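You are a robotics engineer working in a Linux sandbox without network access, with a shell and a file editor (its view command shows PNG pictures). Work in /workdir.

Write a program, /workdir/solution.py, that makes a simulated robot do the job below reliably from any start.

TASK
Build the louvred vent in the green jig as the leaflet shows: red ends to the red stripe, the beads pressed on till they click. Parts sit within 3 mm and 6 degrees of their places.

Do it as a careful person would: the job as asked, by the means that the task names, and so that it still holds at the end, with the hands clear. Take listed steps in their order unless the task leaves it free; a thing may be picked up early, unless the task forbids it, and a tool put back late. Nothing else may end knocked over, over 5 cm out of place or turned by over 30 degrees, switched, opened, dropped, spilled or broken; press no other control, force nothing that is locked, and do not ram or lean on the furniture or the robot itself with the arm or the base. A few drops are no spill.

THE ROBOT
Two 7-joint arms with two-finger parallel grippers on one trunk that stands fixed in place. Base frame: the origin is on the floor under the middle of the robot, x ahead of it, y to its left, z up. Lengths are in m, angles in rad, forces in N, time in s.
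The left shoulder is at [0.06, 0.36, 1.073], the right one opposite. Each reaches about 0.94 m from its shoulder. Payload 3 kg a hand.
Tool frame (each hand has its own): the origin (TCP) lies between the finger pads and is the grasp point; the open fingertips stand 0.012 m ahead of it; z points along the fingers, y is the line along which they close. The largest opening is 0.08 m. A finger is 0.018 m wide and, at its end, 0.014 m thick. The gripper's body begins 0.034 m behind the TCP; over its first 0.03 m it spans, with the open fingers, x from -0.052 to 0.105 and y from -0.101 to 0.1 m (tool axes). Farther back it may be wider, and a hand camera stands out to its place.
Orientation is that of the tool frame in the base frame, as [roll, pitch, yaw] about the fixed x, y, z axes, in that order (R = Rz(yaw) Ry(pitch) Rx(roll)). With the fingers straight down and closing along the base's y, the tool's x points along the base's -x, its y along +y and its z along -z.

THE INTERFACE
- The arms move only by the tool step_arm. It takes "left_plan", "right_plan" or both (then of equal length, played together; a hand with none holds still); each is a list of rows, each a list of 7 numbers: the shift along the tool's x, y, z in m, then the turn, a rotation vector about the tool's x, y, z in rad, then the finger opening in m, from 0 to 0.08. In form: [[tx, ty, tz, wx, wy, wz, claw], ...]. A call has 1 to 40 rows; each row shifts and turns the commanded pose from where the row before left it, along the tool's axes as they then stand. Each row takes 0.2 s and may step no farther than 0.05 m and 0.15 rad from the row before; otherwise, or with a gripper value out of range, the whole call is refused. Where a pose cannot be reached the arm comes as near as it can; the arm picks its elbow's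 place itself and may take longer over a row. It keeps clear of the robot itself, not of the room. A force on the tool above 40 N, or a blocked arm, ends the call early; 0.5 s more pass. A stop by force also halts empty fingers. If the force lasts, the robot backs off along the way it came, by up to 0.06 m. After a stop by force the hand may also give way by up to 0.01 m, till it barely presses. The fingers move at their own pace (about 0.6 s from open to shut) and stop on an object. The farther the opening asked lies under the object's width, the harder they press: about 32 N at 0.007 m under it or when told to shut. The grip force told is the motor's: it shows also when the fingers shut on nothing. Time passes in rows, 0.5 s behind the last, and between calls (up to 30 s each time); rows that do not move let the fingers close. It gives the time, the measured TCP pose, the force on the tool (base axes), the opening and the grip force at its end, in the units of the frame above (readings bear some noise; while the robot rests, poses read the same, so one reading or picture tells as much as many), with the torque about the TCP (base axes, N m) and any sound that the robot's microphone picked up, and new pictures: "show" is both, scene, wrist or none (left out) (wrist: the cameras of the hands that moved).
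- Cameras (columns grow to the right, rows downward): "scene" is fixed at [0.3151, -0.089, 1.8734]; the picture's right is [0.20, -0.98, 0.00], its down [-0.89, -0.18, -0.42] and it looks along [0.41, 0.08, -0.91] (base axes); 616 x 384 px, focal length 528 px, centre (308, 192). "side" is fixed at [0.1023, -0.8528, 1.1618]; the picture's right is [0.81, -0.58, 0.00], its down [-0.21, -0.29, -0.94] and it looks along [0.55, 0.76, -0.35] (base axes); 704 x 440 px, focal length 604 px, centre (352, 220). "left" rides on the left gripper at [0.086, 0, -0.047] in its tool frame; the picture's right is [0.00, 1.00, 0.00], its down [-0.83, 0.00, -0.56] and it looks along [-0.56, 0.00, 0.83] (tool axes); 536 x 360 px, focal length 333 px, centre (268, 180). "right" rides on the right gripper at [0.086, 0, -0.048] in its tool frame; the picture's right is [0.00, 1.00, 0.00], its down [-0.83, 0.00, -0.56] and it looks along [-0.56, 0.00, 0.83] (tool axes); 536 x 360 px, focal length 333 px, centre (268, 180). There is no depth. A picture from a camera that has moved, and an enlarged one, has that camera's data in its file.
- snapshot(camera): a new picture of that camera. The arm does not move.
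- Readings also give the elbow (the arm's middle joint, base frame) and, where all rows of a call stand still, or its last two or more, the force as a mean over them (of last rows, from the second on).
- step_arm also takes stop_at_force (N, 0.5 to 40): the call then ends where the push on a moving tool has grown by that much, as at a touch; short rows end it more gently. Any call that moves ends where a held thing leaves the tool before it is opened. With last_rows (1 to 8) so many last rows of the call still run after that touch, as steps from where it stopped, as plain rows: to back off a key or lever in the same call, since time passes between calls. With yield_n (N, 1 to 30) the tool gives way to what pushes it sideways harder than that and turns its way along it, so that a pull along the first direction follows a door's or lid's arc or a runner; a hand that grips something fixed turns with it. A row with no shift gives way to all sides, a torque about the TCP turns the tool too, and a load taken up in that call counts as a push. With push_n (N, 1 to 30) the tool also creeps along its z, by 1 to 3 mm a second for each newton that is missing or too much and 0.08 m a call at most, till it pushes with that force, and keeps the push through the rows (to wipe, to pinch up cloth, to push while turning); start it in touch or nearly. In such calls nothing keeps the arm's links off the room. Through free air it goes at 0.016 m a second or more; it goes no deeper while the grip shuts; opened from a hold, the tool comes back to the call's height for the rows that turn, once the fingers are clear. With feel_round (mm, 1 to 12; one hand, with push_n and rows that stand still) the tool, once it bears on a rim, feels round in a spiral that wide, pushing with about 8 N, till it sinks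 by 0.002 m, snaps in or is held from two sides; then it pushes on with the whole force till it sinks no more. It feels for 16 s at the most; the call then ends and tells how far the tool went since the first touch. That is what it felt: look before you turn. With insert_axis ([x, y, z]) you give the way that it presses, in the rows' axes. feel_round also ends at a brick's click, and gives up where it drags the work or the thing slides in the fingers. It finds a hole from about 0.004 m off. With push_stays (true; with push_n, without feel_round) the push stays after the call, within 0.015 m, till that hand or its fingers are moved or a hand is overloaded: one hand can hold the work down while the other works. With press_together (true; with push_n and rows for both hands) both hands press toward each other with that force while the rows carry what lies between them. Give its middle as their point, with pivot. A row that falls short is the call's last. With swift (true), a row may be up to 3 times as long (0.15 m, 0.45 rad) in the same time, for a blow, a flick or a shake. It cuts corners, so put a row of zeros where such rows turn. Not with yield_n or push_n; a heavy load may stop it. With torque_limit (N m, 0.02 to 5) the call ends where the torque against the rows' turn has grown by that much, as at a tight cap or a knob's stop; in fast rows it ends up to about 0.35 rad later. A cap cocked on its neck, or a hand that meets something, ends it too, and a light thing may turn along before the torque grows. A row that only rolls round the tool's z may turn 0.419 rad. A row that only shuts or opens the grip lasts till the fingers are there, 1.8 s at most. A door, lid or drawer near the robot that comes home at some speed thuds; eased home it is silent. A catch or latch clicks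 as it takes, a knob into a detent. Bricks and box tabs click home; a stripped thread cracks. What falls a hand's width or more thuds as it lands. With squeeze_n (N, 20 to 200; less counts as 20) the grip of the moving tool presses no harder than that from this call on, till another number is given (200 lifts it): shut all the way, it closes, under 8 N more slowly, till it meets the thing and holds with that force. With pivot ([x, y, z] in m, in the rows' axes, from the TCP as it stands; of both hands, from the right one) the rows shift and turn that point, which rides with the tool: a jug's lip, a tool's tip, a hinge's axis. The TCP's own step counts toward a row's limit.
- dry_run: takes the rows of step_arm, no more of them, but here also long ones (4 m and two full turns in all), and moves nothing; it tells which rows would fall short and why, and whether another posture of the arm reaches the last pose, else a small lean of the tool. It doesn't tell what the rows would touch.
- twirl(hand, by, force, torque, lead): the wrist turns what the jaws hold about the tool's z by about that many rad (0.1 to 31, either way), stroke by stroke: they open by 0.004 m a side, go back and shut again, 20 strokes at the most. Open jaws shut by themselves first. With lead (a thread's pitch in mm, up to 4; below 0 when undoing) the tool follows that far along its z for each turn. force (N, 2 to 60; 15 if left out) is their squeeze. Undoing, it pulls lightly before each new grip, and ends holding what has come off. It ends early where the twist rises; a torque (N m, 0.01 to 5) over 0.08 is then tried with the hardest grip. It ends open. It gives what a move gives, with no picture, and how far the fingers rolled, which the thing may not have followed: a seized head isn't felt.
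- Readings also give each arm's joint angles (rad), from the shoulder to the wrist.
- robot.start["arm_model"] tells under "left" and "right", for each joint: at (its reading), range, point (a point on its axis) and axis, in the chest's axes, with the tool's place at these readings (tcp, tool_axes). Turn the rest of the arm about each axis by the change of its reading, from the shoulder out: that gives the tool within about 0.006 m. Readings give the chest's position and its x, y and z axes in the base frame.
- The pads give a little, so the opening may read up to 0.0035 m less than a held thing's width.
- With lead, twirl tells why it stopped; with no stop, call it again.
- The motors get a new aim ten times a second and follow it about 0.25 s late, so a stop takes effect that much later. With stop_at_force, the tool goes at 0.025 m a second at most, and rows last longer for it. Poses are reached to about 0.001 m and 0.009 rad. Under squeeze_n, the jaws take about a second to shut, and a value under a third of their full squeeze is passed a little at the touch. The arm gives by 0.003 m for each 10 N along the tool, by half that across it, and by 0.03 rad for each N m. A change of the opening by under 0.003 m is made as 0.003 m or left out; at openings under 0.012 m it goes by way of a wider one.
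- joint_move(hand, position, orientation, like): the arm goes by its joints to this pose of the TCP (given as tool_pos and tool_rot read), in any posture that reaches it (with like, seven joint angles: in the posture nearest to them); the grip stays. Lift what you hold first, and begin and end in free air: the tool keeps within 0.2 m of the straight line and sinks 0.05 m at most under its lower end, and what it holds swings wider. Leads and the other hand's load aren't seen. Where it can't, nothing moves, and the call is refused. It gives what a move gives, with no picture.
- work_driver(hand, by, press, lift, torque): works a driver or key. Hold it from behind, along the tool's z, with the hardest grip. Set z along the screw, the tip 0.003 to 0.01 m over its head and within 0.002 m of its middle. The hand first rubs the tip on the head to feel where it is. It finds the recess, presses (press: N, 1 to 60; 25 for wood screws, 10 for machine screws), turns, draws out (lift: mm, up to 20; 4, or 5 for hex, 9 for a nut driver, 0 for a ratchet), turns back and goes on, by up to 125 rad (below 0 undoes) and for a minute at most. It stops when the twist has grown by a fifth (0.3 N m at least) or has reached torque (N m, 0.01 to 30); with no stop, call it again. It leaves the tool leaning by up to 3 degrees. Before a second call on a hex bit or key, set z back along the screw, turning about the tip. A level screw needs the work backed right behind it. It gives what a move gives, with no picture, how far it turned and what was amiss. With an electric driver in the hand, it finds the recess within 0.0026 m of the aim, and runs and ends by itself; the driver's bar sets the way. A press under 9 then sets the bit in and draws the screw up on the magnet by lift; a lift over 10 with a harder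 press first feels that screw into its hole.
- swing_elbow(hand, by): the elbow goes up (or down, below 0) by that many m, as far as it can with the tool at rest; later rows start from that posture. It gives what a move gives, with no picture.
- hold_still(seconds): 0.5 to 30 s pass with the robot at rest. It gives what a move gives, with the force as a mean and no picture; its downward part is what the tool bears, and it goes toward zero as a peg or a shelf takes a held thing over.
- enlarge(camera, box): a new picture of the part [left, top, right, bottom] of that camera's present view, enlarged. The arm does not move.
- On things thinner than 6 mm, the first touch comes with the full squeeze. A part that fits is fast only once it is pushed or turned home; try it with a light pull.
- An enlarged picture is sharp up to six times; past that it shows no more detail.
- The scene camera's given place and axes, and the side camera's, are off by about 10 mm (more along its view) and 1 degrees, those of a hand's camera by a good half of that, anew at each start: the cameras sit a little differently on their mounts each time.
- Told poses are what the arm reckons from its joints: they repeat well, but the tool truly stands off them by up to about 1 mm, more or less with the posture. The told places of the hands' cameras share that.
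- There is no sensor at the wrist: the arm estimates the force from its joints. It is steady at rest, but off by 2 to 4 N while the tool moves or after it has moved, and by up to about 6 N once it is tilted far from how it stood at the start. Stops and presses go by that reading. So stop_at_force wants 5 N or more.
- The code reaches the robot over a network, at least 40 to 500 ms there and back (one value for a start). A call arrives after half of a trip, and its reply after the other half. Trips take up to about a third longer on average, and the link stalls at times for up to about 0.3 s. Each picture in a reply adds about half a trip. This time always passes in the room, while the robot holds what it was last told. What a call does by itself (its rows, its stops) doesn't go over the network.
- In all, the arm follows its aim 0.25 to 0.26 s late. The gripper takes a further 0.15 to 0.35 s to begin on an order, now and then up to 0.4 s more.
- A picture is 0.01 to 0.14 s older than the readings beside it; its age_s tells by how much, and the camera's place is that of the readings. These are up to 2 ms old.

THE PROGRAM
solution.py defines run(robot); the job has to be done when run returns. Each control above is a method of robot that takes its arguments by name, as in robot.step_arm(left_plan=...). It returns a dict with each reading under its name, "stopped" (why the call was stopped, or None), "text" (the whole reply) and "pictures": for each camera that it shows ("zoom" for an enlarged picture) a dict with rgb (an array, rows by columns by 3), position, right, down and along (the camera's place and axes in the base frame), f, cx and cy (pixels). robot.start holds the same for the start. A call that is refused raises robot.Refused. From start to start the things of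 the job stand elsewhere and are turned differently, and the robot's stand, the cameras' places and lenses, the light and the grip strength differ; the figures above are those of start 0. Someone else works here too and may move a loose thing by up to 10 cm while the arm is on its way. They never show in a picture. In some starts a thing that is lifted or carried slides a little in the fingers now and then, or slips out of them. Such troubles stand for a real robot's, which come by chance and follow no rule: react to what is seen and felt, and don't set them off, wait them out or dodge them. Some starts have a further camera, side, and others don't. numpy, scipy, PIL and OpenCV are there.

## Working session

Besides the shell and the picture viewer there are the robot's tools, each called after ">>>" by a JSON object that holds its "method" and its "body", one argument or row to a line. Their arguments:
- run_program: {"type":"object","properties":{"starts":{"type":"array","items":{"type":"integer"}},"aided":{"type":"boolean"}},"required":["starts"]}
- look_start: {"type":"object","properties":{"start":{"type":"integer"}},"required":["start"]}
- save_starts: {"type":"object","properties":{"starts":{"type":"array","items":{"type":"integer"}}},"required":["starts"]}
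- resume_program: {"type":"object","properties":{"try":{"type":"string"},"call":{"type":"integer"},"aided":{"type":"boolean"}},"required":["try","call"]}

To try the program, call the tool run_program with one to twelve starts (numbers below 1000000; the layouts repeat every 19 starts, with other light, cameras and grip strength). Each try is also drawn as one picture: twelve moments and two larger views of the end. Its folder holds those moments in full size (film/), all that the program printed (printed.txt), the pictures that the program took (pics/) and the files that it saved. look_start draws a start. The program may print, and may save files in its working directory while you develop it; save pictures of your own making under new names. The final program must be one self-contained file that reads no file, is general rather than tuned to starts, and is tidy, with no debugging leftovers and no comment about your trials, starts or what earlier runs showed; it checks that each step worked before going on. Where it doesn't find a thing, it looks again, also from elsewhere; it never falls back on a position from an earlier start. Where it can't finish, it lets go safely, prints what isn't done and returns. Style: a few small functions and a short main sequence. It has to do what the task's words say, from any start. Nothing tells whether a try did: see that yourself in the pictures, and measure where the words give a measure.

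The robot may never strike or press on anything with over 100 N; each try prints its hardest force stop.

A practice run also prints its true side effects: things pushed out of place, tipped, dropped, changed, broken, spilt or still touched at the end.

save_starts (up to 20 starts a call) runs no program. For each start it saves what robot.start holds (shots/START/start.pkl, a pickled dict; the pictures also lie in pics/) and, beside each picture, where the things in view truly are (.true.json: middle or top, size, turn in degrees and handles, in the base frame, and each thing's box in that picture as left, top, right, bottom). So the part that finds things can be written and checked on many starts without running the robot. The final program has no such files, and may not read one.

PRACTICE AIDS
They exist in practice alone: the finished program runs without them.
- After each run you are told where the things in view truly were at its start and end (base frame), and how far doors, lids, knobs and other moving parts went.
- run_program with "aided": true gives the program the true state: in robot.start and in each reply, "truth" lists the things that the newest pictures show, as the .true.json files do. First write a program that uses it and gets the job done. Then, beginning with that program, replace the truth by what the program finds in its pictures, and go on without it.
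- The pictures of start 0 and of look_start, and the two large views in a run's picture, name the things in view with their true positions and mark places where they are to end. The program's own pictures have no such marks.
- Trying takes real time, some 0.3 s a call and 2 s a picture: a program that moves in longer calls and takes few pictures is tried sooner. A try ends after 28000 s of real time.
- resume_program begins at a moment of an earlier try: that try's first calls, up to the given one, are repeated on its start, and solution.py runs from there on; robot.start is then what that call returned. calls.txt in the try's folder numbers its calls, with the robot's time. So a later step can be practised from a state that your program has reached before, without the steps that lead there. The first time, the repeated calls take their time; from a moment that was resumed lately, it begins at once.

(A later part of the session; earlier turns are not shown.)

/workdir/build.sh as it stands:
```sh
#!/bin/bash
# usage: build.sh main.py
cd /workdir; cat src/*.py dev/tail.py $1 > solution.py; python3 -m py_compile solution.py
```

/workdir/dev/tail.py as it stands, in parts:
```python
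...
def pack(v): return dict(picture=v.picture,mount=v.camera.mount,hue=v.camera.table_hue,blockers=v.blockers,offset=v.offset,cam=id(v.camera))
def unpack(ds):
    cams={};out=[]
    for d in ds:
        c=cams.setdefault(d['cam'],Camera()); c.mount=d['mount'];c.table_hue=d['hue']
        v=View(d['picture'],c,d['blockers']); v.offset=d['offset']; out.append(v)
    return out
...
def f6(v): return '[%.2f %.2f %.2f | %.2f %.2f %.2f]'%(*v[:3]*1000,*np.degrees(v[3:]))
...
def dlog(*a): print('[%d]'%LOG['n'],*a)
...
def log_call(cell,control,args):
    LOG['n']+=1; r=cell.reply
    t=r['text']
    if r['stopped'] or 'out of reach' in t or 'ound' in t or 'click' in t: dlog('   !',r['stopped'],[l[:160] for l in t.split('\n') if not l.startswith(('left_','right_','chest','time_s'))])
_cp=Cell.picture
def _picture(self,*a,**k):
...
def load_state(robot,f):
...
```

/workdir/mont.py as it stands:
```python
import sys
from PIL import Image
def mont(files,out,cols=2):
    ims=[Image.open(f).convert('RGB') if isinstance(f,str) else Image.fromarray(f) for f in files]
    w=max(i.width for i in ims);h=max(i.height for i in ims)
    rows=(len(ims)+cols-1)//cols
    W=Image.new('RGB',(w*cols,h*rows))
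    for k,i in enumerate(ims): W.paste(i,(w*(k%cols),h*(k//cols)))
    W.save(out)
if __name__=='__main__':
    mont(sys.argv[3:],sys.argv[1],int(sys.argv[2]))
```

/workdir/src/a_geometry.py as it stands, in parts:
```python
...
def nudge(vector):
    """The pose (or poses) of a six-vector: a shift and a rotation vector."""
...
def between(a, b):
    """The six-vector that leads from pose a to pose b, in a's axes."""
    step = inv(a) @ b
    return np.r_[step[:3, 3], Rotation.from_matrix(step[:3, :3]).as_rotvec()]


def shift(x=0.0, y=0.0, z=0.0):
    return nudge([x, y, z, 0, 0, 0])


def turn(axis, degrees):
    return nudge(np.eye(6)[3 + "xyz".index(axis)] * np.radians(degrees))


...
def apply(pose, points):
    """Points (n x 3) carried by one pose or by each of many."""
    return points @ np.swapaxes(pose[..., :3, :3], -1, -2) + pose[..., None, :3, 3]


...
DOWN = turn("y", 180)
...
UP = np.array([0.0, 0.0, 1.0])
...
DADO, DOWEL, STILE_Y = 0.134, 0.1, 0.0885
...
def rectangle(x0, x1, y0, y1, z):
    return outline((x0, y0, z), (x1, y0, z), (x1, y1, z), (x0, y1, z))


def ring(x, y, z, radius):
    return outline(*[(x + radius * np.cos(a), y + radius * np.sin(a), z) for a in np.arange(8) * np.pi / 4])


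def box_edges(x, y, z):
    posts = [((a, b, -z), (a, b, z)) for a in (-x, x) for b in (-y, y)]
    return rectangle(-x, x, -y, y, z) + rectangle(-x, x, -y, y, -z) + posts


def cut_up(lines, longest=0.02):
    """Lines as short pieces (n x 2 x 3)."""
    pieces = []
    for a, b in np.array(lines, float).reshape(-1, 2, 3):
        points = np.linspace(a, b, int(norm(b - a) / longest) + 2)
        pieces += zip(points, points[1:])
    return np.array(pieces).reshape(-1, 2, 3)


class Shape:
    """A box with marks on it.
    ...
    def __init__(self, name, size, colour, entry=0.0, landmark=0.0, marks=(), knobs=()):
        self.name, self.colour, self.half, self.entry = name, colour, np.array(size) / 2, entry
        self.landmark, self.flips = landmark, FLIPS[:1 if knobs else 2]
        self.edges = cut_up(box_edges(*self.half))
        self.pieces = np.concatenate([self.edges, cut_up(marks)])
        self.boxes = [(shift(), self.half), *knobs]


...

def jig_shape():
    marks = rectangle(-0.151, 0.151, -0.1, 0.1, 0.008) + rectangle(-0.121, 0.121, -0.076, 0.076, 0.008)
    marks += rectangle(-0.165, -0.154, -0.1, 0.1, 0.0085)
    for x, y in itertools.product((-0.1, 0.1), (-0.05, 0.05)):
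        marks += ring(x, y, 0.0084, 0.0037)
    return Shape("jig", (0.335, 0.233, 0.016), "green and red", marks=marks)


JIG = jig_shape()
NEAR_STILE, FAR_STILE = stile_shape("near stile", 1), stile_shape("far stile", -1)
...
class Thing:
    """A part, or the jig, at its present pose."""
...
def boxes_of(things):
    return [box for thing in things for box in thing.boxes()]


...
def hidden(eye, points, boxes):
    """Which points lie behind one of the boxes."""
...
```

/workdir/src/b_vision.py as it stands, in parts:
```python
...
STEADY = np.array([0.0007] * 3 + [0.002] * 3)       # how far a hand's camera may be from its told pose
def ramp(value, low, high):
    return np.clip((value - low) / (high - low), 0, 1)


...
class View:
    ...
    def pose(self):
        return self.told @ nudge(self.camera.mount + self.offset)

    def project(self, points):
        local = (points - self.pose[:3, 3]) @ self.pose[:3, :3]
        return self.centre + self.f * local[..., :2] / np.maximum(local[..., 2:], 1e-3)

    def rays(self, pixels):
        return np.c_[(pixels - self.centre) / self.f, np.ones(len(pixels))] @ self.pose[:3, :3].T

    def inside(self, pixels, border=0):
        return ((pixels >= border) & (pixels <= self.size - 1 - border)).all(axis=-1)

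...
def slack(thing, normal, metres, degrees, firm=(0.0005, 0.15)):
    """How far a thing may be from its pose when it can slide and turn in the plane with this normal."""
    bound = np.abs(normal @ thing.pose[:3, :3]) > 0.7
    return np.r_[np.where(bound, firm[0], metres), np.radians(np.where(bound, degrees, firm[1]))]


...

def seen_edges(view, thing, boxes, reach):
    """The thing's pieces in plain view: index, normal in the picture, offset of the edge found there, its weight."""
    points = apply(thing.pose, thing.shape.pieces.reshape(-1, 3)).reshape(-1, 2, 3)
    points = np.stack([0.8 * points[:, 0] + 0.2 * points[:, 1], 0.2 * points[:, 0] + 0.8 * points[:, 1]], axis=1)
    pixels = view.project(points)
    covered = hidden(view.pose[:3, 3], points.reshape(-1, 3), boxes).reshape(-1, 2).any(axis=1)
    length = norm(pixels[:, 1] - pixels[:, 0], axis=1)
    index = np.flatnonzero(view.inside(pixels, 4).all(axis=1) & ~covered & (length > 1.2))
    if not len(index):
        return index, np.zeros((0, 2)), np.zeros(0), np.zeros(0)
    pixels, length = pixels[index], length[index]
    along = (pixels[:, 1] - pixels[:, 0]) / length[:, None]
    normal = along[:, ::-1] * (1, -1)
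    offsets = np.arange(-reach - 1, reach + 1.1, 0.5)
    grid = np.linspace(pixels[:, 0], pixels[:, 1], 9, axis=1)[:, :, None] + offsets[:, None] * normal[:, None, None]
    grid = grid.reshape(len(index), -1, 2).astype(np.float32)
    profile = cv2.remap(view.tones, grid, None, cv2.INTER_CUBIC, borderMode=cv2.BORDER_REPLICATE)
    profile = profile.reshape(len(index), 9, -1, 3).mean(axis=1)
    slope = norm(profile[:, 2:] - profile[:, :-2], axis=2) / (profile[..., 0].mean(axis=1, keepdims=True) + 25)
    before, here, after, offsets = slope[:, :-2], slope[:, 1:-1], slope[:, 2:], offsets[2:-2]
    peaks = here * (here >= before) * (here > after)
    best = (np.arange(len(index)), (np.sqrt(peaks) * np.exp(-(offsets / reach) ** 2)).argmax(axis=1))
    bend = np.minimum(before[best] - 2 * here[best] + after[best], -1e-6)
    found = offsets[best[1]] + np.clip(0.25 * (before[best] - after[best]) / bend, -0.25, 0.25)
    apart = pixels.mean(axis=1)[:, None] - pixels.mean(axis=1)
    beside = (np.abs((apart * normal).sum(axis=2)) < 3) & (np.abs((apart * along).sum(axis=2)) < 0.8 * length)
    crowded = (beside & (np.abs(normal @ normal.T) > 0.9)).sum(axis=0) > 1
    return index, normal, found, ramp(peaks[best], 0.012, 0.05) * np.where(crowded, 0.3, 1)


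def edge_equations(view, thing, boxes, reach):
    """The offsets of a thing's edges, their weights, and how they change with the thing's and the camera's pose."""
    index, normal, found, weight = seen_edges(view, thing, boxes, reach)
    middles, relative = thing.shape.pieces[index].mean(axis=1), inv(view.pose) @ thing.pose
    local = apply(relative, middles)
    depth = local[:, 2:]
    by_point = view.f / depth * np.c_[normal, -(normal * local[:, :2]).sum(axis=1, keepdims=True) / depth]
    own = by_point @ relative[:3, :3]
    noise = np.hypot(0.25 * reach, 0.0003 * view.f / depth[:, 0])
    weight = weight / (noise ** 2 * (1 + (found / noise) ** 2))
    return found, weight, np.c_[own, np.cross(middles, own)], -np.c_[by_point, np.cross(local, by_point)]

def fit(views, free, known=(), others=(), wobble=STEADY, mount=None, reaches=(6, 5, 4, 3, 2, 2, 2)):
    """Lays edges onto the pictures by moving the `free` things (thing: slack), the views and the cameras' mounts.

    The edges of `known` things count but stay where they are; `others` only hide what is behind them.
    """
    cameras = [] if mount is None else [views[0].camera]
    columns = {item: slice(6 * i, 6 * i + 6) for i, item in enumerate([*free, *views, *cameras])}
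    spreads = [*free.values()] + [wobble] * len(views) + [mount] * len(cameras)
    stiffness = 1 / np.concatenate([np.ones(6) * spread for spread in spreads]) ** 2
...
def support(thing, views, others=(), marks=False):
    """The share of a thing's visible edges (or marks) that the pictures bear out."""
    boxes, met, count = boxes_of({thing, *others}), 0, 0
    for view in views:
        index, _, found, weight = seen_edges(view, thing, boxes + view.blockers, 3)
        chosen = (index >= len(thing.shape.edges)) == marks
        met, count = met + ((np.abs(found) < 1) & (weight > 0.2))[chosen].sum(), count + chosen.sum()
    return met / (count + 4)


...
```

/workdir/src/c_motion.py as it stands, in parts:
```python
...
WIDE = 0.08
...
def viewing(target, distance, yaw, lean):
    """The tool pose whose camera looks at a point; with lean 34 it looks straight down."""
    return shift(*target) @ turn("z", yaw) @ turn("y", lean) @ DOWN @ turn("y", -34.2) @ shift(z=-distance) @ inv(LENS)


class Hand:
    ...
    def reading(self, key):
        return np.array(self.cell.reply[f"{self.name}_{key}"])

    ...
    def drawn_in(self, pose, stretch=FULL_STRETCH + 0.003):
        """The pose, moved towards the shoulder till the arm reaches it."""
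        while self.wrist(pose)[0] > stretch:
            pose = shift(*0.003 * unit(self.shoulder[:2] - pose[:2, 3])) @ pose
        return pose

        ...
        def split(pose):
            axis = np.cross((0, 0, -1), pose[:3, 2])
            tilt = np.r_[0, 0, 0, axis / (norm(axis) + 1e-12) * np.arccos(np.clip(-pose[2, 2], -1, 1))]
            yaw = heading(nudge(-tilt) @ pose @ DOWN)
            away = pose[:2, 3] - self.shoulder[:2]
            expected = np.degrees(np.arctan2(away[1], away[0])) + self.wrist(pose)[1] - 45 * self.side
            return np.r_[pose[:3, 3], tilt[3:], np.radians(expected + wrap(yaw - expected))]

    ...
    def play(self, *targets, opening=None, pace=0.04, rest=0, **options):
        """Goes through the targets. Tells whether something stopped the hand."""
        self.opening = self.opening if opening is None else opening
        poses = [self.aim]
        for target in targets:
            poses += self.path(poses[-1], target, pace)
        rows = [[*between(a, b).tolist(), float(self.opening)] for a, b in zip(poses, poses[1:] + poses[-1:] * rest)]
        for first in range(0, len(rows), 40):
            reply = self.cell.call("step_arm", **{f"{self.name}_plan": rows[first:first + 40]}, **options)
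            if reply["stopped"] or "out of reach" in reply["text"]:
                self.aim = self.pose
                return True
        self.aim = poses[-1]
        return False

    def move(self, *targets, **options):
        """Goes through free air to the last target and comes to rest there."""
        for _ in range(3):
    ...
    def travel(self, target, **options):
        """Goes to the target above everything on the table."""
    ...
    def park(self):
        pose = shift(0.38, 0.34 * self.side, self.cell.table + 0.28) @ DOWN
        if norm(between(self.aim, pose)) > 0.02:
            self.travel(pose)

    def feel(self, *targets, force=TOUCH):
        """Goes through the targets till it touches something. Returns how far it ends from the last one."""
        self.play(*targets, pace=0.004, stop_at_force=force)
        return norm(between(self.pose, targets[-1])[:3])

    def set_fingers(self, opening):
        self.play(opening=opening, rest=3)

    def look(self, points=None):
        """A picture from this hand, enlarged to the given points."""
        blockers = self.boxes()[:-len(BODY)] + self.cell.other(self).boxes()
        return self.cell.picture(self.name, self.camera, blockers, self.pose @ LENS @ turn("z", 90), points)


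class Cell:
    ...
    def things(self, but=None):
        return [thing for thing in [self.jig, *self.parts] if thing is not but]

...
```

>>> {"method": "run_program", "body": {
  "starts": [1]
}}

```text
start 1: the program ran to its end; ended at 205 s after 115 calls; force stops 0; side effects: wj rail2 is still touched; picture: runs/011_start1/film.png
truly, at the start (base frame, m): near stile middle [0.741, -0.212, 0.751], turned 8.0 degrees; far stile middle [0.679, -0.287, 0.751], turned 3.0 degrees; end rail middle [0.82, 0.437, 0.747], turned 143.0 degrees; end rail middle [0.835, 0.218, 0.747], turned 2.0 degrees; louvre slat middle [0.655, 0.405, 0.751], turned -90.0 degrees; louvre slat middle [0.655, 0.369, 0.751], turned -90.0 degrees; louvre slat middle [0.655, 0.333, 0.751], turned -90.0 degrees; louvre slat middle [0.655, 0.297, 0.751], turned -90.0 degrees; louvre slat middle [0.655, 0.261, 0.751], turned -90.0 degrees; louvre slat middle [0.655, 0.225, 0.751], turned -90.0 degrees; face bead middle [0.753, -0.361, 0.728], turned -2.0 degrees; face bead middle [0.699, -0.484, 0.728], turned -178.0 degrees
truly, at the end (base frame, m): near stile middle [0.622, 0.0, 0.761], turned -90.0 degrees; far stile middle [0.798, -0.001, 0.761], turned -90.0 degrees; end rail middle [0.71, 0.134, 0.757], turned 90.0 degrees; end rail middle [0.709, -0.133, 0.819], turned 90.0 degrees; louvre slat middle [0.655, 0.405, 0.751], turned -90.0 degrees; louvre slat middle [0.655, 0.369, 0.751], turned -90.0 degrees; louvre slat middle [0.655, 0.333, 0.751], turned -90.0 degrees; louvre slat middle [0.655, 0.297, 0.751], turned -90.0 degrees; louvre slat middle [0.655, 0.261, 0.751], turned -90.0 degrees; louvre slat middle [0.655, 0.225, 0.751], turned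 -90.0 degrees; face bead middle [0.753, -0.361, 0.728], turned -2.0 degrees; face bead middle [0.699, -0.484, 0.728], turned -178.0 degrees
[49] parts 12 [708.6 -0.3 730.9 | -0.00 0.00 -90.13]
[49] == step 0 t=80
[49] pick right far stile 38/10/+/18 skew 0 open 50
[52]   seen 0.88 [1.29 0.03 0.34 | 0.00 0.25 -0.04]
[58]   measure 0.50 view [0.40 0.08 0.23 | 0.06 0.03 -0.03] in hand [-0.47 0.15 -0.92 | -0.02 -0.03 -0.01]
[59]   lined up [0.29 0.35 0.97 | 0.19 -0.16 0.08]
[60]   measure 0.50 view [0.40 -0.04 0.26 | 0.07 0.02 -0.05] in hand [-0.28 0.39 0.03 | -0.03 -0.05 0.04]
[61]   lined up [0.61 0.87 0.33 | 0.46 -0.09 -0.30]
[62]   in [0.93 0.20 -0.61 | 0.07 -0.15 0.05] short 0.0 [-0.9 -0.7  2.8]
[68]   inspect 0.93 [0.50 -0.44 -0.14 | -1.03 0.42 0.09]
[68] == step 1 t=123
[68] pick right near stile 0/0/+/17 skew 0 open 50
[70]   seen 0.83 [0.91 0.34 -1.85 | -0.00 0.01 -0.05]
[76]   measure 0.60 view [0.15 0.21 0.21 | -0.01 0.05 -0.03] in hand [-1.57 0.36 -1.05 | -0.02 0.29 -0.00]
[77]   lined up [-0.16 0.46 0.26 | -0.00 0.19 -0.25]
[78]   measure 0.60 view [0.11 0.36 -0.11 | -0.04 0.03 -0.05] in hand [0.17 0.20 0.33 | -0.01 -0.05 -0.03]
[79]   lined up [-0.23 0.57 0.42 | -0.00 0.18 -0.25]
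[80]    ! stopped in row 5 (right hand): the force on the tool changed by as much as was asked; the commanded pose now lies on the row's line, as far along as the tool got ["right joints allow a turn about the tool's z of: [3.491, -3.142]", "stopped in row 5 (right hand): the force on the tool changed by as much as was asked; the commanded pose now lies on the row's line, as far along as the tool go"]
[80]   in [-1.41 0.88 2.50 | 0.06 -0.22 0.04] short 0.0 [-1.5  1.  -0.5]
[87]   inspect 0.87 [0.69 1.19 -0.16 | -0.19 0.58 0.09]
[87] == step 2 t=156
[87] pick left end rail -12/0/-/17 skew 0 open 44
[90]   seen 0.85 [-0.76 -0.65 -0.03 | 0.00 -0.04 0.11]
[96]   measure 0.72 view [0.13 0.24 0.80 | 0.03 -0.01 0.06] in hand [0.21 -0.72 -1.30 | -0.04 0.58 0.36]
[97]   lined up [-0.57 -0.22 0.48 | 0.14 -0.16 -0.17]
[98]   measure 0.72 view [0.42 0.08 0.29 | 0.04 0.08 0.04] in hand [-0.83 0.04 0.32 | -0.11 -0.01 -0.03]
[99]   lined up [-0.37 -0.61 -0.08 | 0.12 0.02 -0.20]
[100]   in [0.69 -0.11 -1.61 | 0.12 0.13 -0.20] short 0.0 [ 0.1 -0.3  2.6]
[106]   inspect 0.88 [0.69 0.07 -1.73 | 0.17 0.00 -0.43]
[106] == step 3 t=189
[106] pick left end rail 12/20/+/19 skew 0 open 44
[108]   seen 0.81 [-1.14 -0.96 -0.89 | 0.00 0.03 0.26]
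[115]   measure 0.33 view [0.52 -0.05 0.27 | 0.02 0.16 -0.06] in hand [1.26 0.58 4.32 | -0.03 2.43 0.08]
[115] TROUBLE the end rail is not to be made out in the left hand
```

```bash
cd /workdir/runs/011_start1 && ls . | tr '\n' ' '; ls files 2>/dev/null | tr '\n' ' '; D=$(dirname $(find . -name 'd001*.jpg')); python3 ../../mont.py ../../pics/m.png 2 $D/d003_measure.jpg $D/d011_measure.jpg $D/d012_inspect.jpg $D/d014_measure.jpg; sed -n 55,70p calls.txt | cut -c1-150
```

```text
calls.txt d001_pick.jpg d001_pick.pkl d002_measure.jpg d002_measure.pkl d003_measure.jpg d003_measure.pkl d004_inspect.jpg d004_inspect.pkl d005_pick.jpg d005_pick.pkl d006_measure.jpg d006_measure.pkl d007_measure.jpg d007_measure.pkl d008_inspect.jpg d008_inspect.pkl d009_pick.jpg d009_pick.pkl d010_measure.jpg d010_measure.pkl d011_measure.jpg d011_measure.pkl d012_inspect.jpg d012_inspect.pkl d013_pick.jpg d013_pick.pkl d014_measure.jpg d014_measure.pkl film film.png pics printed.txt solution.py state00.pkl state01.pkl state02.pkl state03.pkl 55 102.8 s step_arm
56 104.6 s step_arm
57 108.8 s step_arm
58 108.9 s snapshot
59 110.1 s step_arm
60 110.2 s snapshot
61 111.4 s step_arm
62 113.0 s step_arm
63 114.2 s step_arm
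64 116.0 s step_arm
65 120.0 s step_arm
66 120.0 s snapshot
67 122.9 s step_arm
68 123.0 s snapshot
69 129.0 s step_arm
70 129.1 s snapshot
```

View /workdir/pics/m.png

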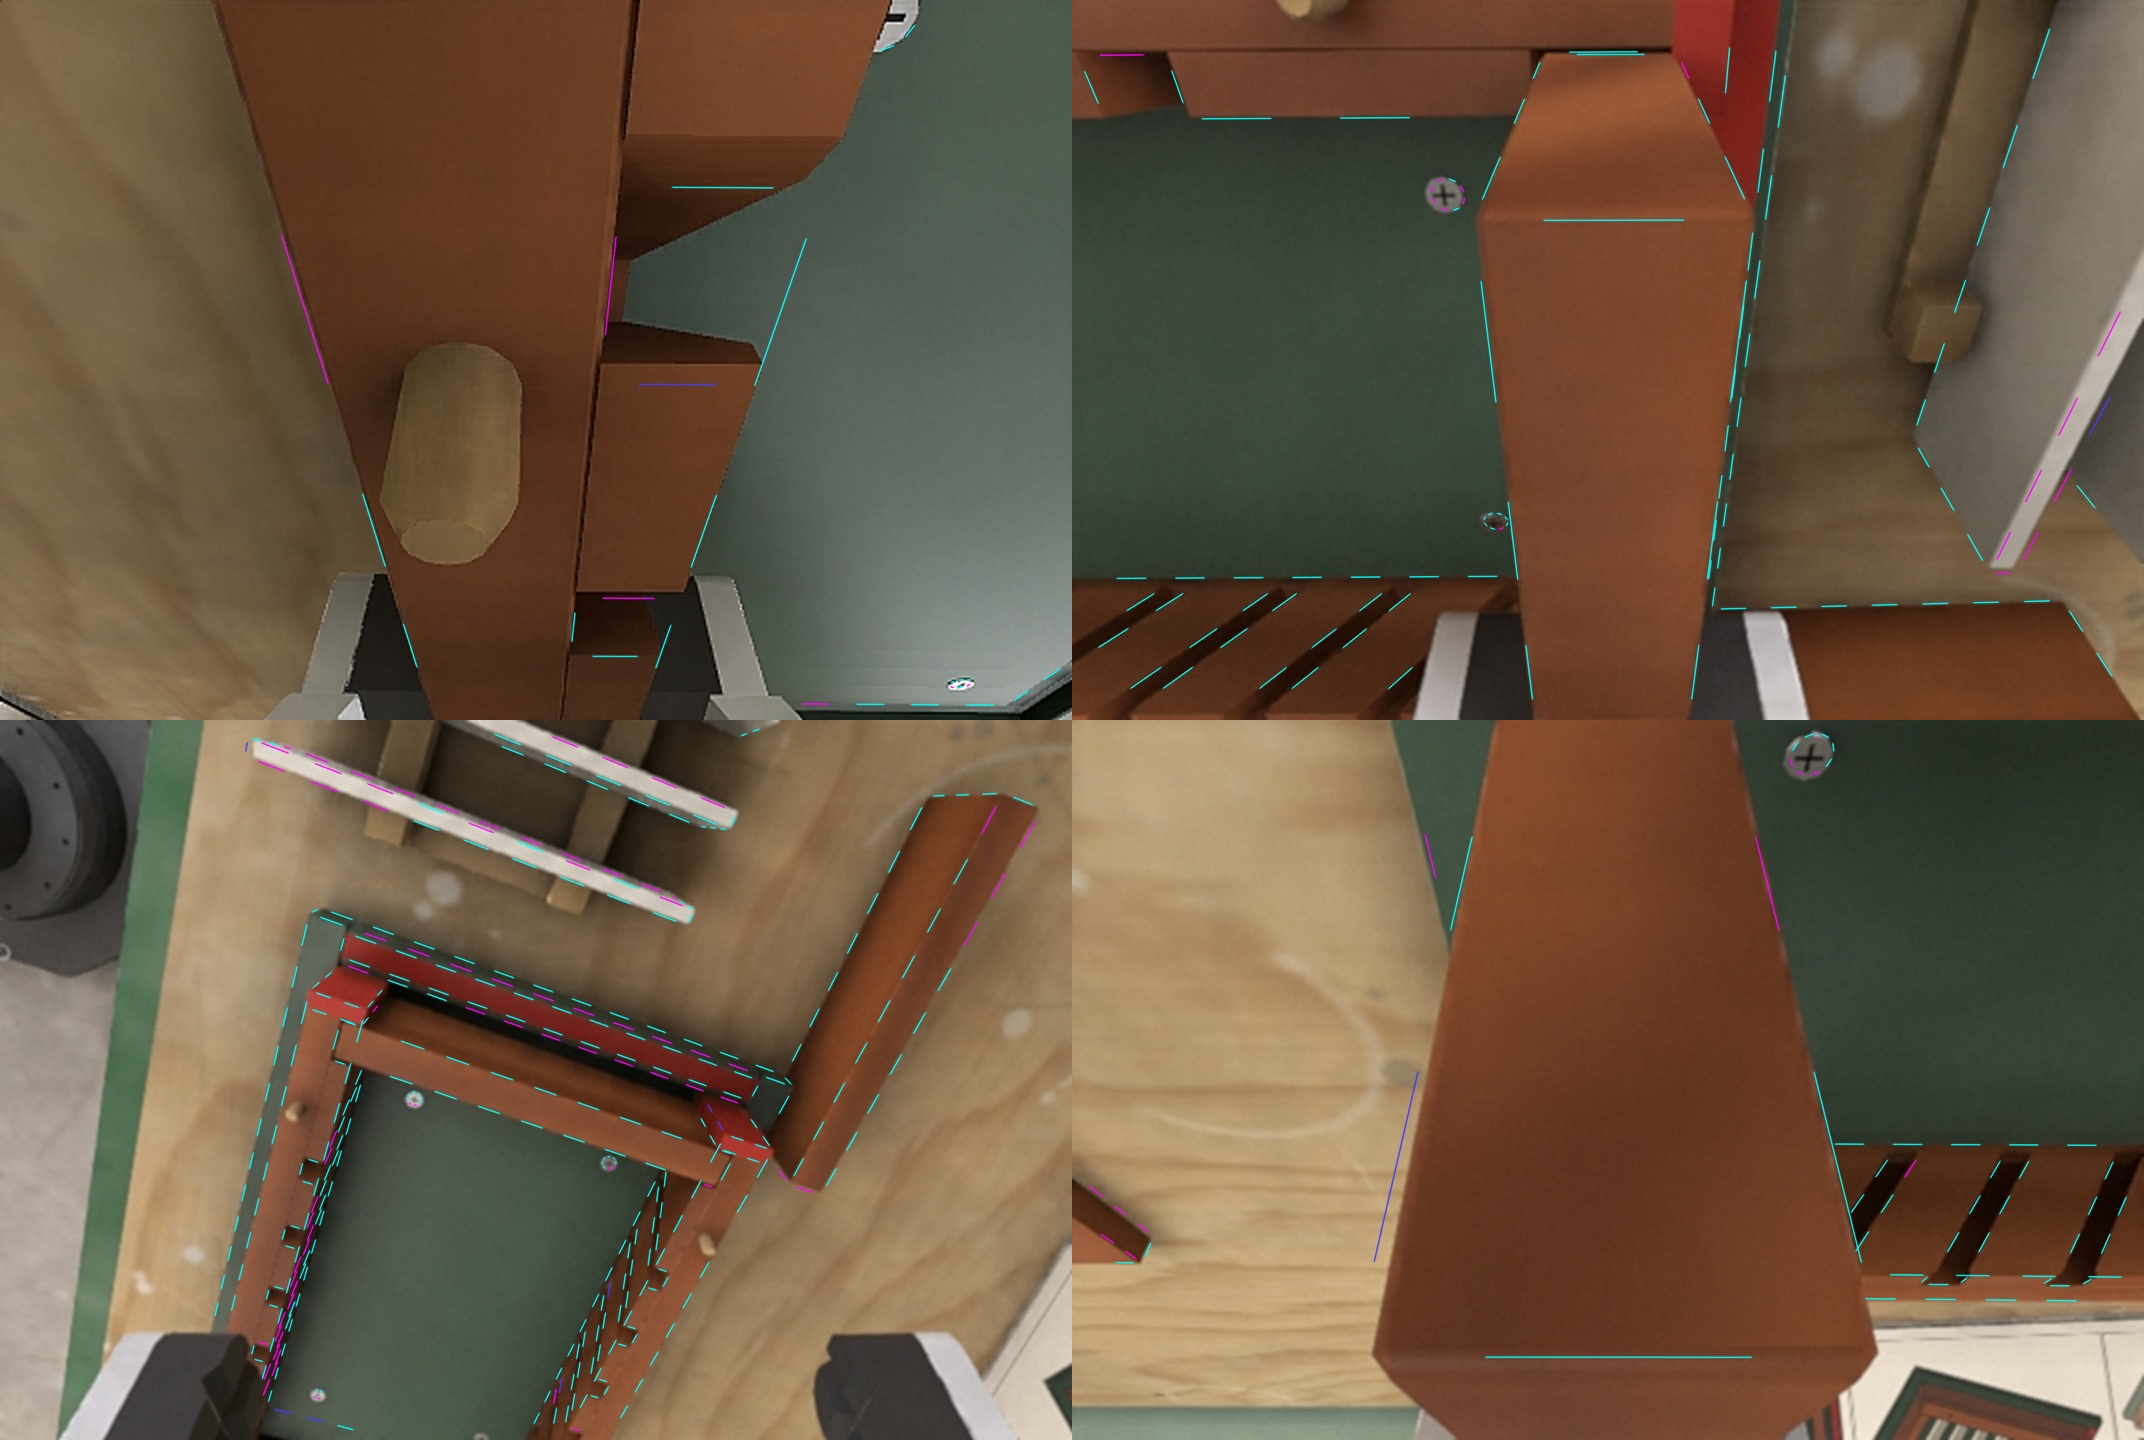

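```bash
cd /workdir && python3 - <<'E'
p='src/b_vision.py'; s=open(p).read()
a=s.index('def seen_edges'); b=s.index('def fit(')
s=s[:a]+'''def seen_edges(view, thing, boxes, reach):
    """The thing's pieces in plain view: index, normal in the picture, offset of the edge found there, its weight.

    Offsets count in grains, which are pixels, or 0.4 mm on things that are very near.
    """
    points = apply(thing.pose, thing.shape.pieces.reshape(-1, 3)).reshape(-1, 2, 3)
    points = np.stack([0.85 * points[:, 0] + 0.15 * points[:, 1], 0.15 * points[:, 0] + 0.85 * points[:, 1]], axis=1)
    pixels, grain = view.project(points), np.maximum(0.0004 * view.f / view.depth(points.mean(axis=1)), 1)
    length = norm(pixels[:, 1] - pixels[:, 0], axis=1)
    index = np.flatnonzero(view.inside(pixels, 4).all(axis=1) & (length > 1.2))
    index = index[~hidden(view.pose[:3, 3], points[index].reshape(-1, 3), boxes).reshape(-1, 2).any(axis=1)]
    if not len(index):
        return index, np.zeros((0, 2)), np.zeros(0), np.zeros(0)
    pixels, length, grain = pixels[index], length[index], grain[index, None]
    along = (pixels[:, 1] - pixels[:, 0]) / length[:, None]
    normal = along[:, ::-1] * (1, -1)
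    offsets = np.arange(-reach - 1, reach + 1.1, 0.5)
    grid = np.linspace(pixels[:, 0], pixels[:, 1], 7, axis=1)[:, :, None]
    grid = (grid + offsets[:, None] * (normal * grain)[:, None, None]).reshape(len(index), -1, 2).astype(np.float32)
    profile = cv2.remap(view.tones, grid, None, cv2.INTER_CUBIC, borderMode=cv2.BORDER_REPLICATE)
    profile = profile.reshape(len(index), 7, -1, 3).mean(axis=1)
    slope = norm(profile[:, 2:] - profile[:, :-2], axis=2) / (profile[..., 0].mean(axis=1, keepdims=True) + 25)
    before, here, after, offsets = slope[:, :-2], slope[:, 1:-1], slope[:, 2:], offsets[2:-2]
    peaks = here * (here >= before) * (here > after)
    best = (np.arange(len(index)), (np.sqrt(peaks) * np.exp(-(offsets / reach) ** 2)).argmax(axis=1))
    bend = np.minimum(before[best] - 2 * here[best] + after[best], -1e-6)
    found = offsets[best[1]] + np.clip(0.25 * (before[best] - after[best]) / bend, -0.25, 0.25)
    apart = pixels.mean(axis=1)[:, None] - pixels.mean(axis=1)
    beside = (np.abs((apart * normal).sum(axis=2)) < 3 * grain) & (np.abs((apart * along).sum(axis=2)) < 0.7 * length)
    crowded = (beside & (np.abs(normal @ normal.T) > 0.9)).sum(axis=0) > 1
    return index, normal / grain, found, ramp(peaks[best], 0.012, 0.05) * np.where(crowded, 0.3, 1)


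def edge_equations(view, thing, boxes, reach):
    """The offsets of a thing's edges, their weights, and how they change with the thing's and the camera's pose."""
    index, normal, found, weight = seen_edges(view, thing, boxes, reach)
    middles, relative = thing.shape.pieces[index].mean(axis=1), inv(view.pose) @ thing.pose
    local = apply(relative, middles)
    depth = local[:, 2:]
    by_point = view.f / depth * np.c_[normal, -(normal * local[:, :2]).sum(axis=1, keepdims=True) / depth]
    own = by_point @ relative[:3, :3]
    noise = np.hypot(0.25 * reach, 0.0002 * norm(by_point[:, :2], axis=1))
    weight = weight / (noise ** 2 * (1 + (found / noise) ** 2))
    return found, weight, np.c_[own, np.cross(middles, own)], -np.c_[by_point, np.cross(local, by_point)]


'''+s[b:]
s=s.replace('''        return self.centre + self.f * local[..., :2] / np.maximum(local[..., 2:], 1e-3)
''','''        return self.centre + self.f * local[..., :2] / np.maximum(local[..., 2:], 1e-3)

    def depth(self, points):
        return np.maximum((points - self.pose[:3, 3]) @ self.pose[:3, 2], 1e-3)
''')
s=s.replace("chosen = (index >= len(thing.shape.edges)) == marks","chosen = (index >= thing.shape.first_mark) == marks")
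open(p,'w').write(s)
p='src/a_geometry.py'; s=open(p).read()
s=s.replace('''        self.edges = cut_up(box_edges(*self.half))
        self.pieces = np.concatenate([self.edges, cut_up(marks)])
''','''        self.edges, self.first_mark = cut_up(box_edges(*self.half), 0.02), len(cut_up(box_edges(*self.half)))
        self.pieces = cut_up(box_edges(*self.half) + list(marks))
''').replace("def cut_up(lines, longest=0.02)","def cut_up(lines, longest=0.012)")
open(p,'w').write(s)
E
cat > dev/shapefit.py <<'E'
# joint estimate of shape parameters over many groups of views (Schur complement)
def shape_step(groups, makers, theta, reach=2):
    """groups: list of (views, {thing: slack}, mount prior or None, wobble); makers: name -> function(theta) -> Shape"""
    n=len(theta); H=np.zeros((n,n)); g=np.zeros(n)
    shapes={k:m(theta) for k,m in makers.items()}
    D={k:np.stack([(m(theta+1e-6*np.eye(n)[i]).pieces-shapes[k].pieces).mean(axis=1)/1e-6 for i in range(n)],axis=2) for k,m in makers.items()}
    for views,free,mount,wobble in groups:
        for t in free:
            if t.shape.name in shapes: t.shape=shapes[t.shape.name]
        fit(views,free,mount=mount,wobble=wobble,reaches=(reach,2))
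        items=[*free,*views]+([views[0].camera] if mount is not None else [])
        col={it:slice(6*i,6*i+6) for i,it in enumerate(items)}
        st=1/np.concatenate([np.ones(6)*s for s in [*free.values()]+[wobble]*len(views)+([mount] if mount is not None else [])])**2
        m=len(st); M=np.zeros((m+n,m+n)); M[:m,:m]=np.diag(st); P=np.zeros(m+n)
        for v in views: P[col[v]]=-st[col[v]]*v.offset
        boxes=boxes_of(free)
        for v in views:
            for t in free:
                idx=seen_edges(v,t,boxes+v.blockers,reach)[0]
                f,w,bt,bc=edge_equations(v,t,boxes+v.blockers,reach)
                R=np.zeros((len(f),m+n)); R[:,col[t]]=bt; R[:,col[v]]=bc
                if mount is not None: R[:,col[v.camera]]=bc
                if t.shape.name in D: R[:,m:]=np.einsum('ij,ijk->ik',bt[:,:3],D[t.shape.name][idx])
                M+=R.T@(R*w[:,None]); P+=R.T@(f*w)
        K=np.linalg.solve(M[:m,:m],M[:m,m:])
        H+=M[m:,m:]-M[m:,:m]@K; g+=P[m:]-K.T@P[:m]
    C=inv(H+np.eye(n)/0.003**2)
    return theta+C@g, np.sqrt(np.diag(C))
JN='hx hy bot cx cy px py pz s0 s1 sy sz sx sy sz sr'.split()
def make_jig(t):
    hx,hy,bot,cx,cy,px,py,pz,s0,s1,sy,sz,kx,ky,kz,kr=t[:16]
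    top=0.009
    marks=rectangle(-cx,cx,-cy,cy,top)+rectangle(-px,px,-py,py,pz)+rectangle(-s0,-s1,-sy,sy,sz)
    for a,b in itertools.product((-1,1),(-1,1)): marks+=ring(a*kx,b*ky,kz,kr)
    s=Shape('jig',(2*hx,2*hy,0.018),'green and red',marks=marks)
    low=s.pieces[...,2]<-0.0089; s.pieces[...,2][low]=bot
    if bot>-0.009: s.boxes=[(shift(z=(bot+top)/2),np.array([hx,hy,(top-bot)/2]))]
    return s
E
cat > t.py <<'E'
exec(open('dev/env.py').read()); exec(open('dev/shapefit.py').read())
th=np.array([167.5,116.5,-9,151,100,121,76,9,165,154,100,9.5,100,50,9.4,3.7])/1000
G=[]
for s in (0,1,2,3,4,5,6,7,8,9,10):
    D=pickle.load(open(f'sur/{s}.pkl','rb'))
    for h in ('left','right'):
        V=unpack(D[h]['cal']); j=Thing(JIG,D[h]['jig']@shift(z=-0.001))
        G.append((V,{j:slack(j,UP,0.03,3,(0.03,1e-4))},[0.006]*3+[0.01]*3,STEADY))
for it in range(4):
    th,sd=shape_step(G,{'jig':make_jig},th,3 if it<1 else 2)
    print(' '.join('%s %.2f'%(n,1000*v) for n,v in zip(JN,th)))
print((sd*1000).round(2))
print([round(1000*list(g[1])[0].pose[2,3],1) for g in G])
E
python3 t.py
```

```text
hx 168.28 hy 117.03 bot -7.49 cx 151.53 cy 100.20 px 121.62 py 76.21 pz 9.20 s0 165.59 s1 154.26 sy 99.96 sz 9.89 sx 100.26 sy 50.09 sz 10.04 sr 4.06
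hx 168.54 hy 117.16 bot -7.04 cx 151.65 cy 100.25 px 121.71 py 76.25 pz 9.29 s0 165.59 s1 154.23 sy 99.91 sz 10.05 sx 100.27 sy 50.10 sz 10.43 sr 4.18
hx 168.58 hy 117.16 bot -6.94 cx 151.63 cy 100.22 px 121.69 py 76.23 pz 9.32 s0 165.54 s1 154.18 sy 99.87 sz 10.10 sx 100.23 sy 50.09 sz 10.56 sr 4.21
hx 168.58 hy 117.15 bot -6.92 cx 151.62 cy 100.21 px 121.68 py 76.22 pz 9.33 s0 165.51 s1 154.16 sy 99.86 sz 10.11 sx 100.22 sy 50.09 sz 10.61 sr 4.21
[0.29 0.2  0.05 0.26 0.17 0.21 0.13 0.02 0.29 0.27 0.18 0.04 0.17 0.09 0.02 0.01]
[np.float64(731.5), np.float64(728.4), np.float64(731.1), np.float64(728.2), np.float64(730.7), np.float64(728.7), np.float64(731.3), np.float64(729.4), np.float64(730.9), np.float64(729.1), np.float64(730.6), np.float64(729.0), np.float64(731.2), np.float64(729.7), np.float64(730.3), np.float64(728.9), np.float64(730.3), np.float64(729.5), np.float64(729.6), np.float64(728.9), np.float64(729.8), np.float64(728.7)]
```

```bash
cd /workdir && python3 - <<'E'
p='src/a_geometry.py'; s=open(p).read()
a=s.index('def jig_shape'); b=s.index('JIG = jig_shape')
s=s[:a]+'''def jig_shape():
    marks = rectangle(-0.1514, 0.1514, -0.1, 0.1, 0.008) + rectangle(-0.1215, 0.1215, -0.0761, 0.0761, 0.008)
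    marks += rectangle(-0.1652, -0.1539, -0.0997, 0.0997, 0.009)
    for x, y in itertools.product((-0.1, 0.1), (-0.05, 0.05)):
        marks += ring(x, y, 0.0095, 0.0042)
    return Shape("jig", (0.3364, 0.2338, 0.016), "green and red", marks=marks)


'''+s[b:]
open(p,'w').write(s)
p='src/c_motion.py'; s=open(p).read()
s=s.replace('''            if reply["stopped"] or "out of reach" in reply["text"]:
                self.aim = self.pose
                return True
''','''            if reply["stopped"] or "out of reach" in reply["text"]:
                self.aim = self.pose
                if "lies on the row's line" in reply["text"]:
                    line = [a @ nudge(share * between(a, b))
                            for a, b in zip(poses, poses[1:]) for share in np.linspace(0, 1, 21)]
                    self.aim = min(line, key=lambda pose: norm((pose - self.aim)[:3, 3]), default=self.aim)
                return True
''')
open(p,'w').write(s)
p='dev/tail.py'; s=open(p).read()
s=s.replace('''dlog('   !',r['stopped'],[l[:160] for l in t.split('\\n') if not l.startswith(('left_','right_','chest','time_s'))])''','''dlog('   !',[l.replace("the force on the tool changed by as much as was asked; the commanded pose now lies on the row's line, as far along as the tool got",'touch')[:260] for l in t.split('\\n') if not l.startswith(('left_','right_','chest','time_s','left joints allow','right joints allow'))])''')
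open(p,'w').write(s)
E
cat > dev/m_x.py <<'E'
def run(robot):
    cell,k=load_state(robot,'/workdir/runs/011_start1/state03.pkl'); out={}
    J=cell.jig.pose
    for hand in (cell.left,cell.right):
        V=[]
        for p,yaw,lean,d in (((0,0,.03),0,-10,.3),((0,0,.03),-60,-10,.3),((0,0,.03),-120,0,.3),((0,0,.03),20,20,.3),((0,-.08,.05),-90,30,.15),((.07,-.08,.05),-20,20,.13),((-.09,-.08,.05),-60,10,.13),((0.05,0.03,.04),-10,-15,.17)):
            hand.travel(hand.drawn_in(viewing(apply(J,np.array([p]))[0],d,yaw*hand.side,lean),0.7),opening=WIDE); V.append(pack(hand.look()))
        out[hand.name]=V
        hand.set_fingers(0)
        for p in ((0.02,-0.02,0.008),(0.02,-STILE_Y-0.003,0.05),(0,-0.16,-0.008)):
            P=shift(*apply(J,np.array([p]))[0])@turn('z',-90*hand.side*(p[1]>-0.1))@DOWN
            hand.travel(shift(z=0.024)@P)
            hand.feel(shift(z=0.005)@P,force=6)
            z1=hand.pose[2,3]; f1=hand.reading('contact_force')
            hand.play(rest=4); 
            dlog(hand.name,p,'tip z %.2f'%(1000*(z1-0.012)),f1,'%.2f'%(1000*(hand.pose[2,3]-0.012)),hand.reading('contact_force'),f6(between(hand.aim,hand.pose)))
            hand.move(shift(z=0.03)@hand.aim)
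        hand.set_fingers(WIDE); hand.park()
    out['things']=[(t.shape.name,t.pose,t.built_in) for t in cell.things()]
    pickle.dump(out,open('x.pkl','wb'))
E
./build.sh dev/m_x.py
```

```text
(no output)
```

>>> {"method": "resume_program", "body": {
  "try": "011_start1",
  "call": 106
}}

```text
start 1: the program ran to its end; ended at 308 s after 65 calls; force stops 0; side effects: none; picture: runs/012_start1/film.png
truly, at the start (base frame, m): near stile middle [0.741, -0.212, 0.751], turned 8.0 degrees; far stile middle [0.679, -0.287, 0.751], turned 3.0 degrees; end rail middle [0.82, 0.437, 0.747], turned 143.0 degrees; end rail middle [0.835, 0.218, 0.747], turned 2.0 degrees; louvre slat middle [0.655, 0.405, 0.751], turned -90.0 degrees; louvre slat middle [0.655, 0.369, 0.751], turned -90.0 degrees; louvre slat middle [0.655, 0.333, 0.751], turned -90.0 degrees; louvre slat middle [0.655, 0.297, 0.751], turned -90.0 degrees; louvre slat middle [0.655, 0.261, 0.751], turned -90.0 degrees; louvre slat middle [0.655, 0.225, 0.751], turned -90.0 degrees; face bead middle [0.753, -0.361, 0.728], turned -2.0 degrees; face bead middle [0.699, -0.484, 0.728], turned -178.0 degrees
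truly, at the end (base frame, m): near stile middle [0.622, 0.0, 0.761], turned -90.0 degrees; far stile middle [0.798, -0.001, 0.761], turned -90.0 degrees; end rail middle [0.71, 0.134, 0.757], turned 90.0 degrees; end rail middle [0.835, 0.218, 0.747], turned 2.0 degrees; louvre slat middle [0.655, 0.405, 0.751], turned -90.0 degrees; louvre slat middle [0.655, 0.369, 0.751], turned -90.0 degrees; louvre slat middle [0.655, 0.333, 0.751], turned -90.0 degrees; louvre slat middle [0.655, 0.297, 0.751], turned -90.0 degrees; louvre slat middle [0.655, 0.261, 0.751], turned -90.0 degrees; louvre slat middle [0.655, 0.225, 0.751], turned -90.0 degrees; face bead middle [0.753, -0.361, 0.728], turned -2.0 degrees; face bead middle [0.699, -0.484, 0.728], turned -178.0 degrees
[126]    ! ['stopped in row 5 (left hand): touch']
[127] left (0.02, -0.02, 0.008) tip z 740.80 [-1.2 -1.   2.4] 740.80 [-1.2 -1.   2.5] [0.16 0.33 0.03 | -0.03 0.29 -0.07]
[130]    ! ['stopped in row 5 (left hand): touch']
[131] left (0.02, -0.0915, 0.05) tip z 782.60 [ 0.9 -0.3  0. ] 782.70 [ 0.1 -1.1 -0.1] [-0.10 0.23 -0.06 | -0.03 0.29 -0.07]
[134]    ! ['stopped in row 5 (left hand): touch']
[135] left (0, -0.16, -0.008) tip z 722.70 [ 0.7 -0.6  1.5] 722.60 [ 0.4 -0.7  1.6] [-0.19 -0.55 0.14 | -0.09 -0.23 0.21]
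[158]    ! ['stopped in row 5 (right hand): touch']
[159] right (0.02, -0.02, 0.008) tip z 739.90 [ 1.3 -0.4  0.7] 739.80 [ 1.1 -0.4  0.8] [0.64 -0.53 0.08 | -0.03 0.29 -0.10]
[162]    ! ['stopped in row 5 (right hand): touch']
[163] right (0.02, -0.0915, 0.05) tip z 781.70 [-0.1 -0.3  1.9] 781.70 [-0.1 -0.3  1.9] [0.80 -0.53 -0.01 | -0.03 0.29 -0.10]
[166]    ! ['stopped in row 5 (right hand): touch']
[167] right (0, -0.16, -0.008) tip z 721.80 [ 0.2 -0.7  1.5] 721.80 [ 0.1 -0.7  1.7] [-0.29 -0.45 -0.01 | -0.09 0.23 -0.21]
```

```bash
cd /workdir && cat > t.py <<'E'
exec(open('dev/env.py').read())
D=pickle.load(open('runs/012_start1/x.pkl','rb'))
V=unpack(D['left']); W=unpack(D['right'])
mont([cv2.resize(v.rgb,None,fx=1.6,fy=1.6,interpolation=cv2.INTER_CUBIC) for v in (V[4],V[6],W[5],W[7])],'pics/m.png',2)
E
python3 t.py
```

```text
(no output)
```

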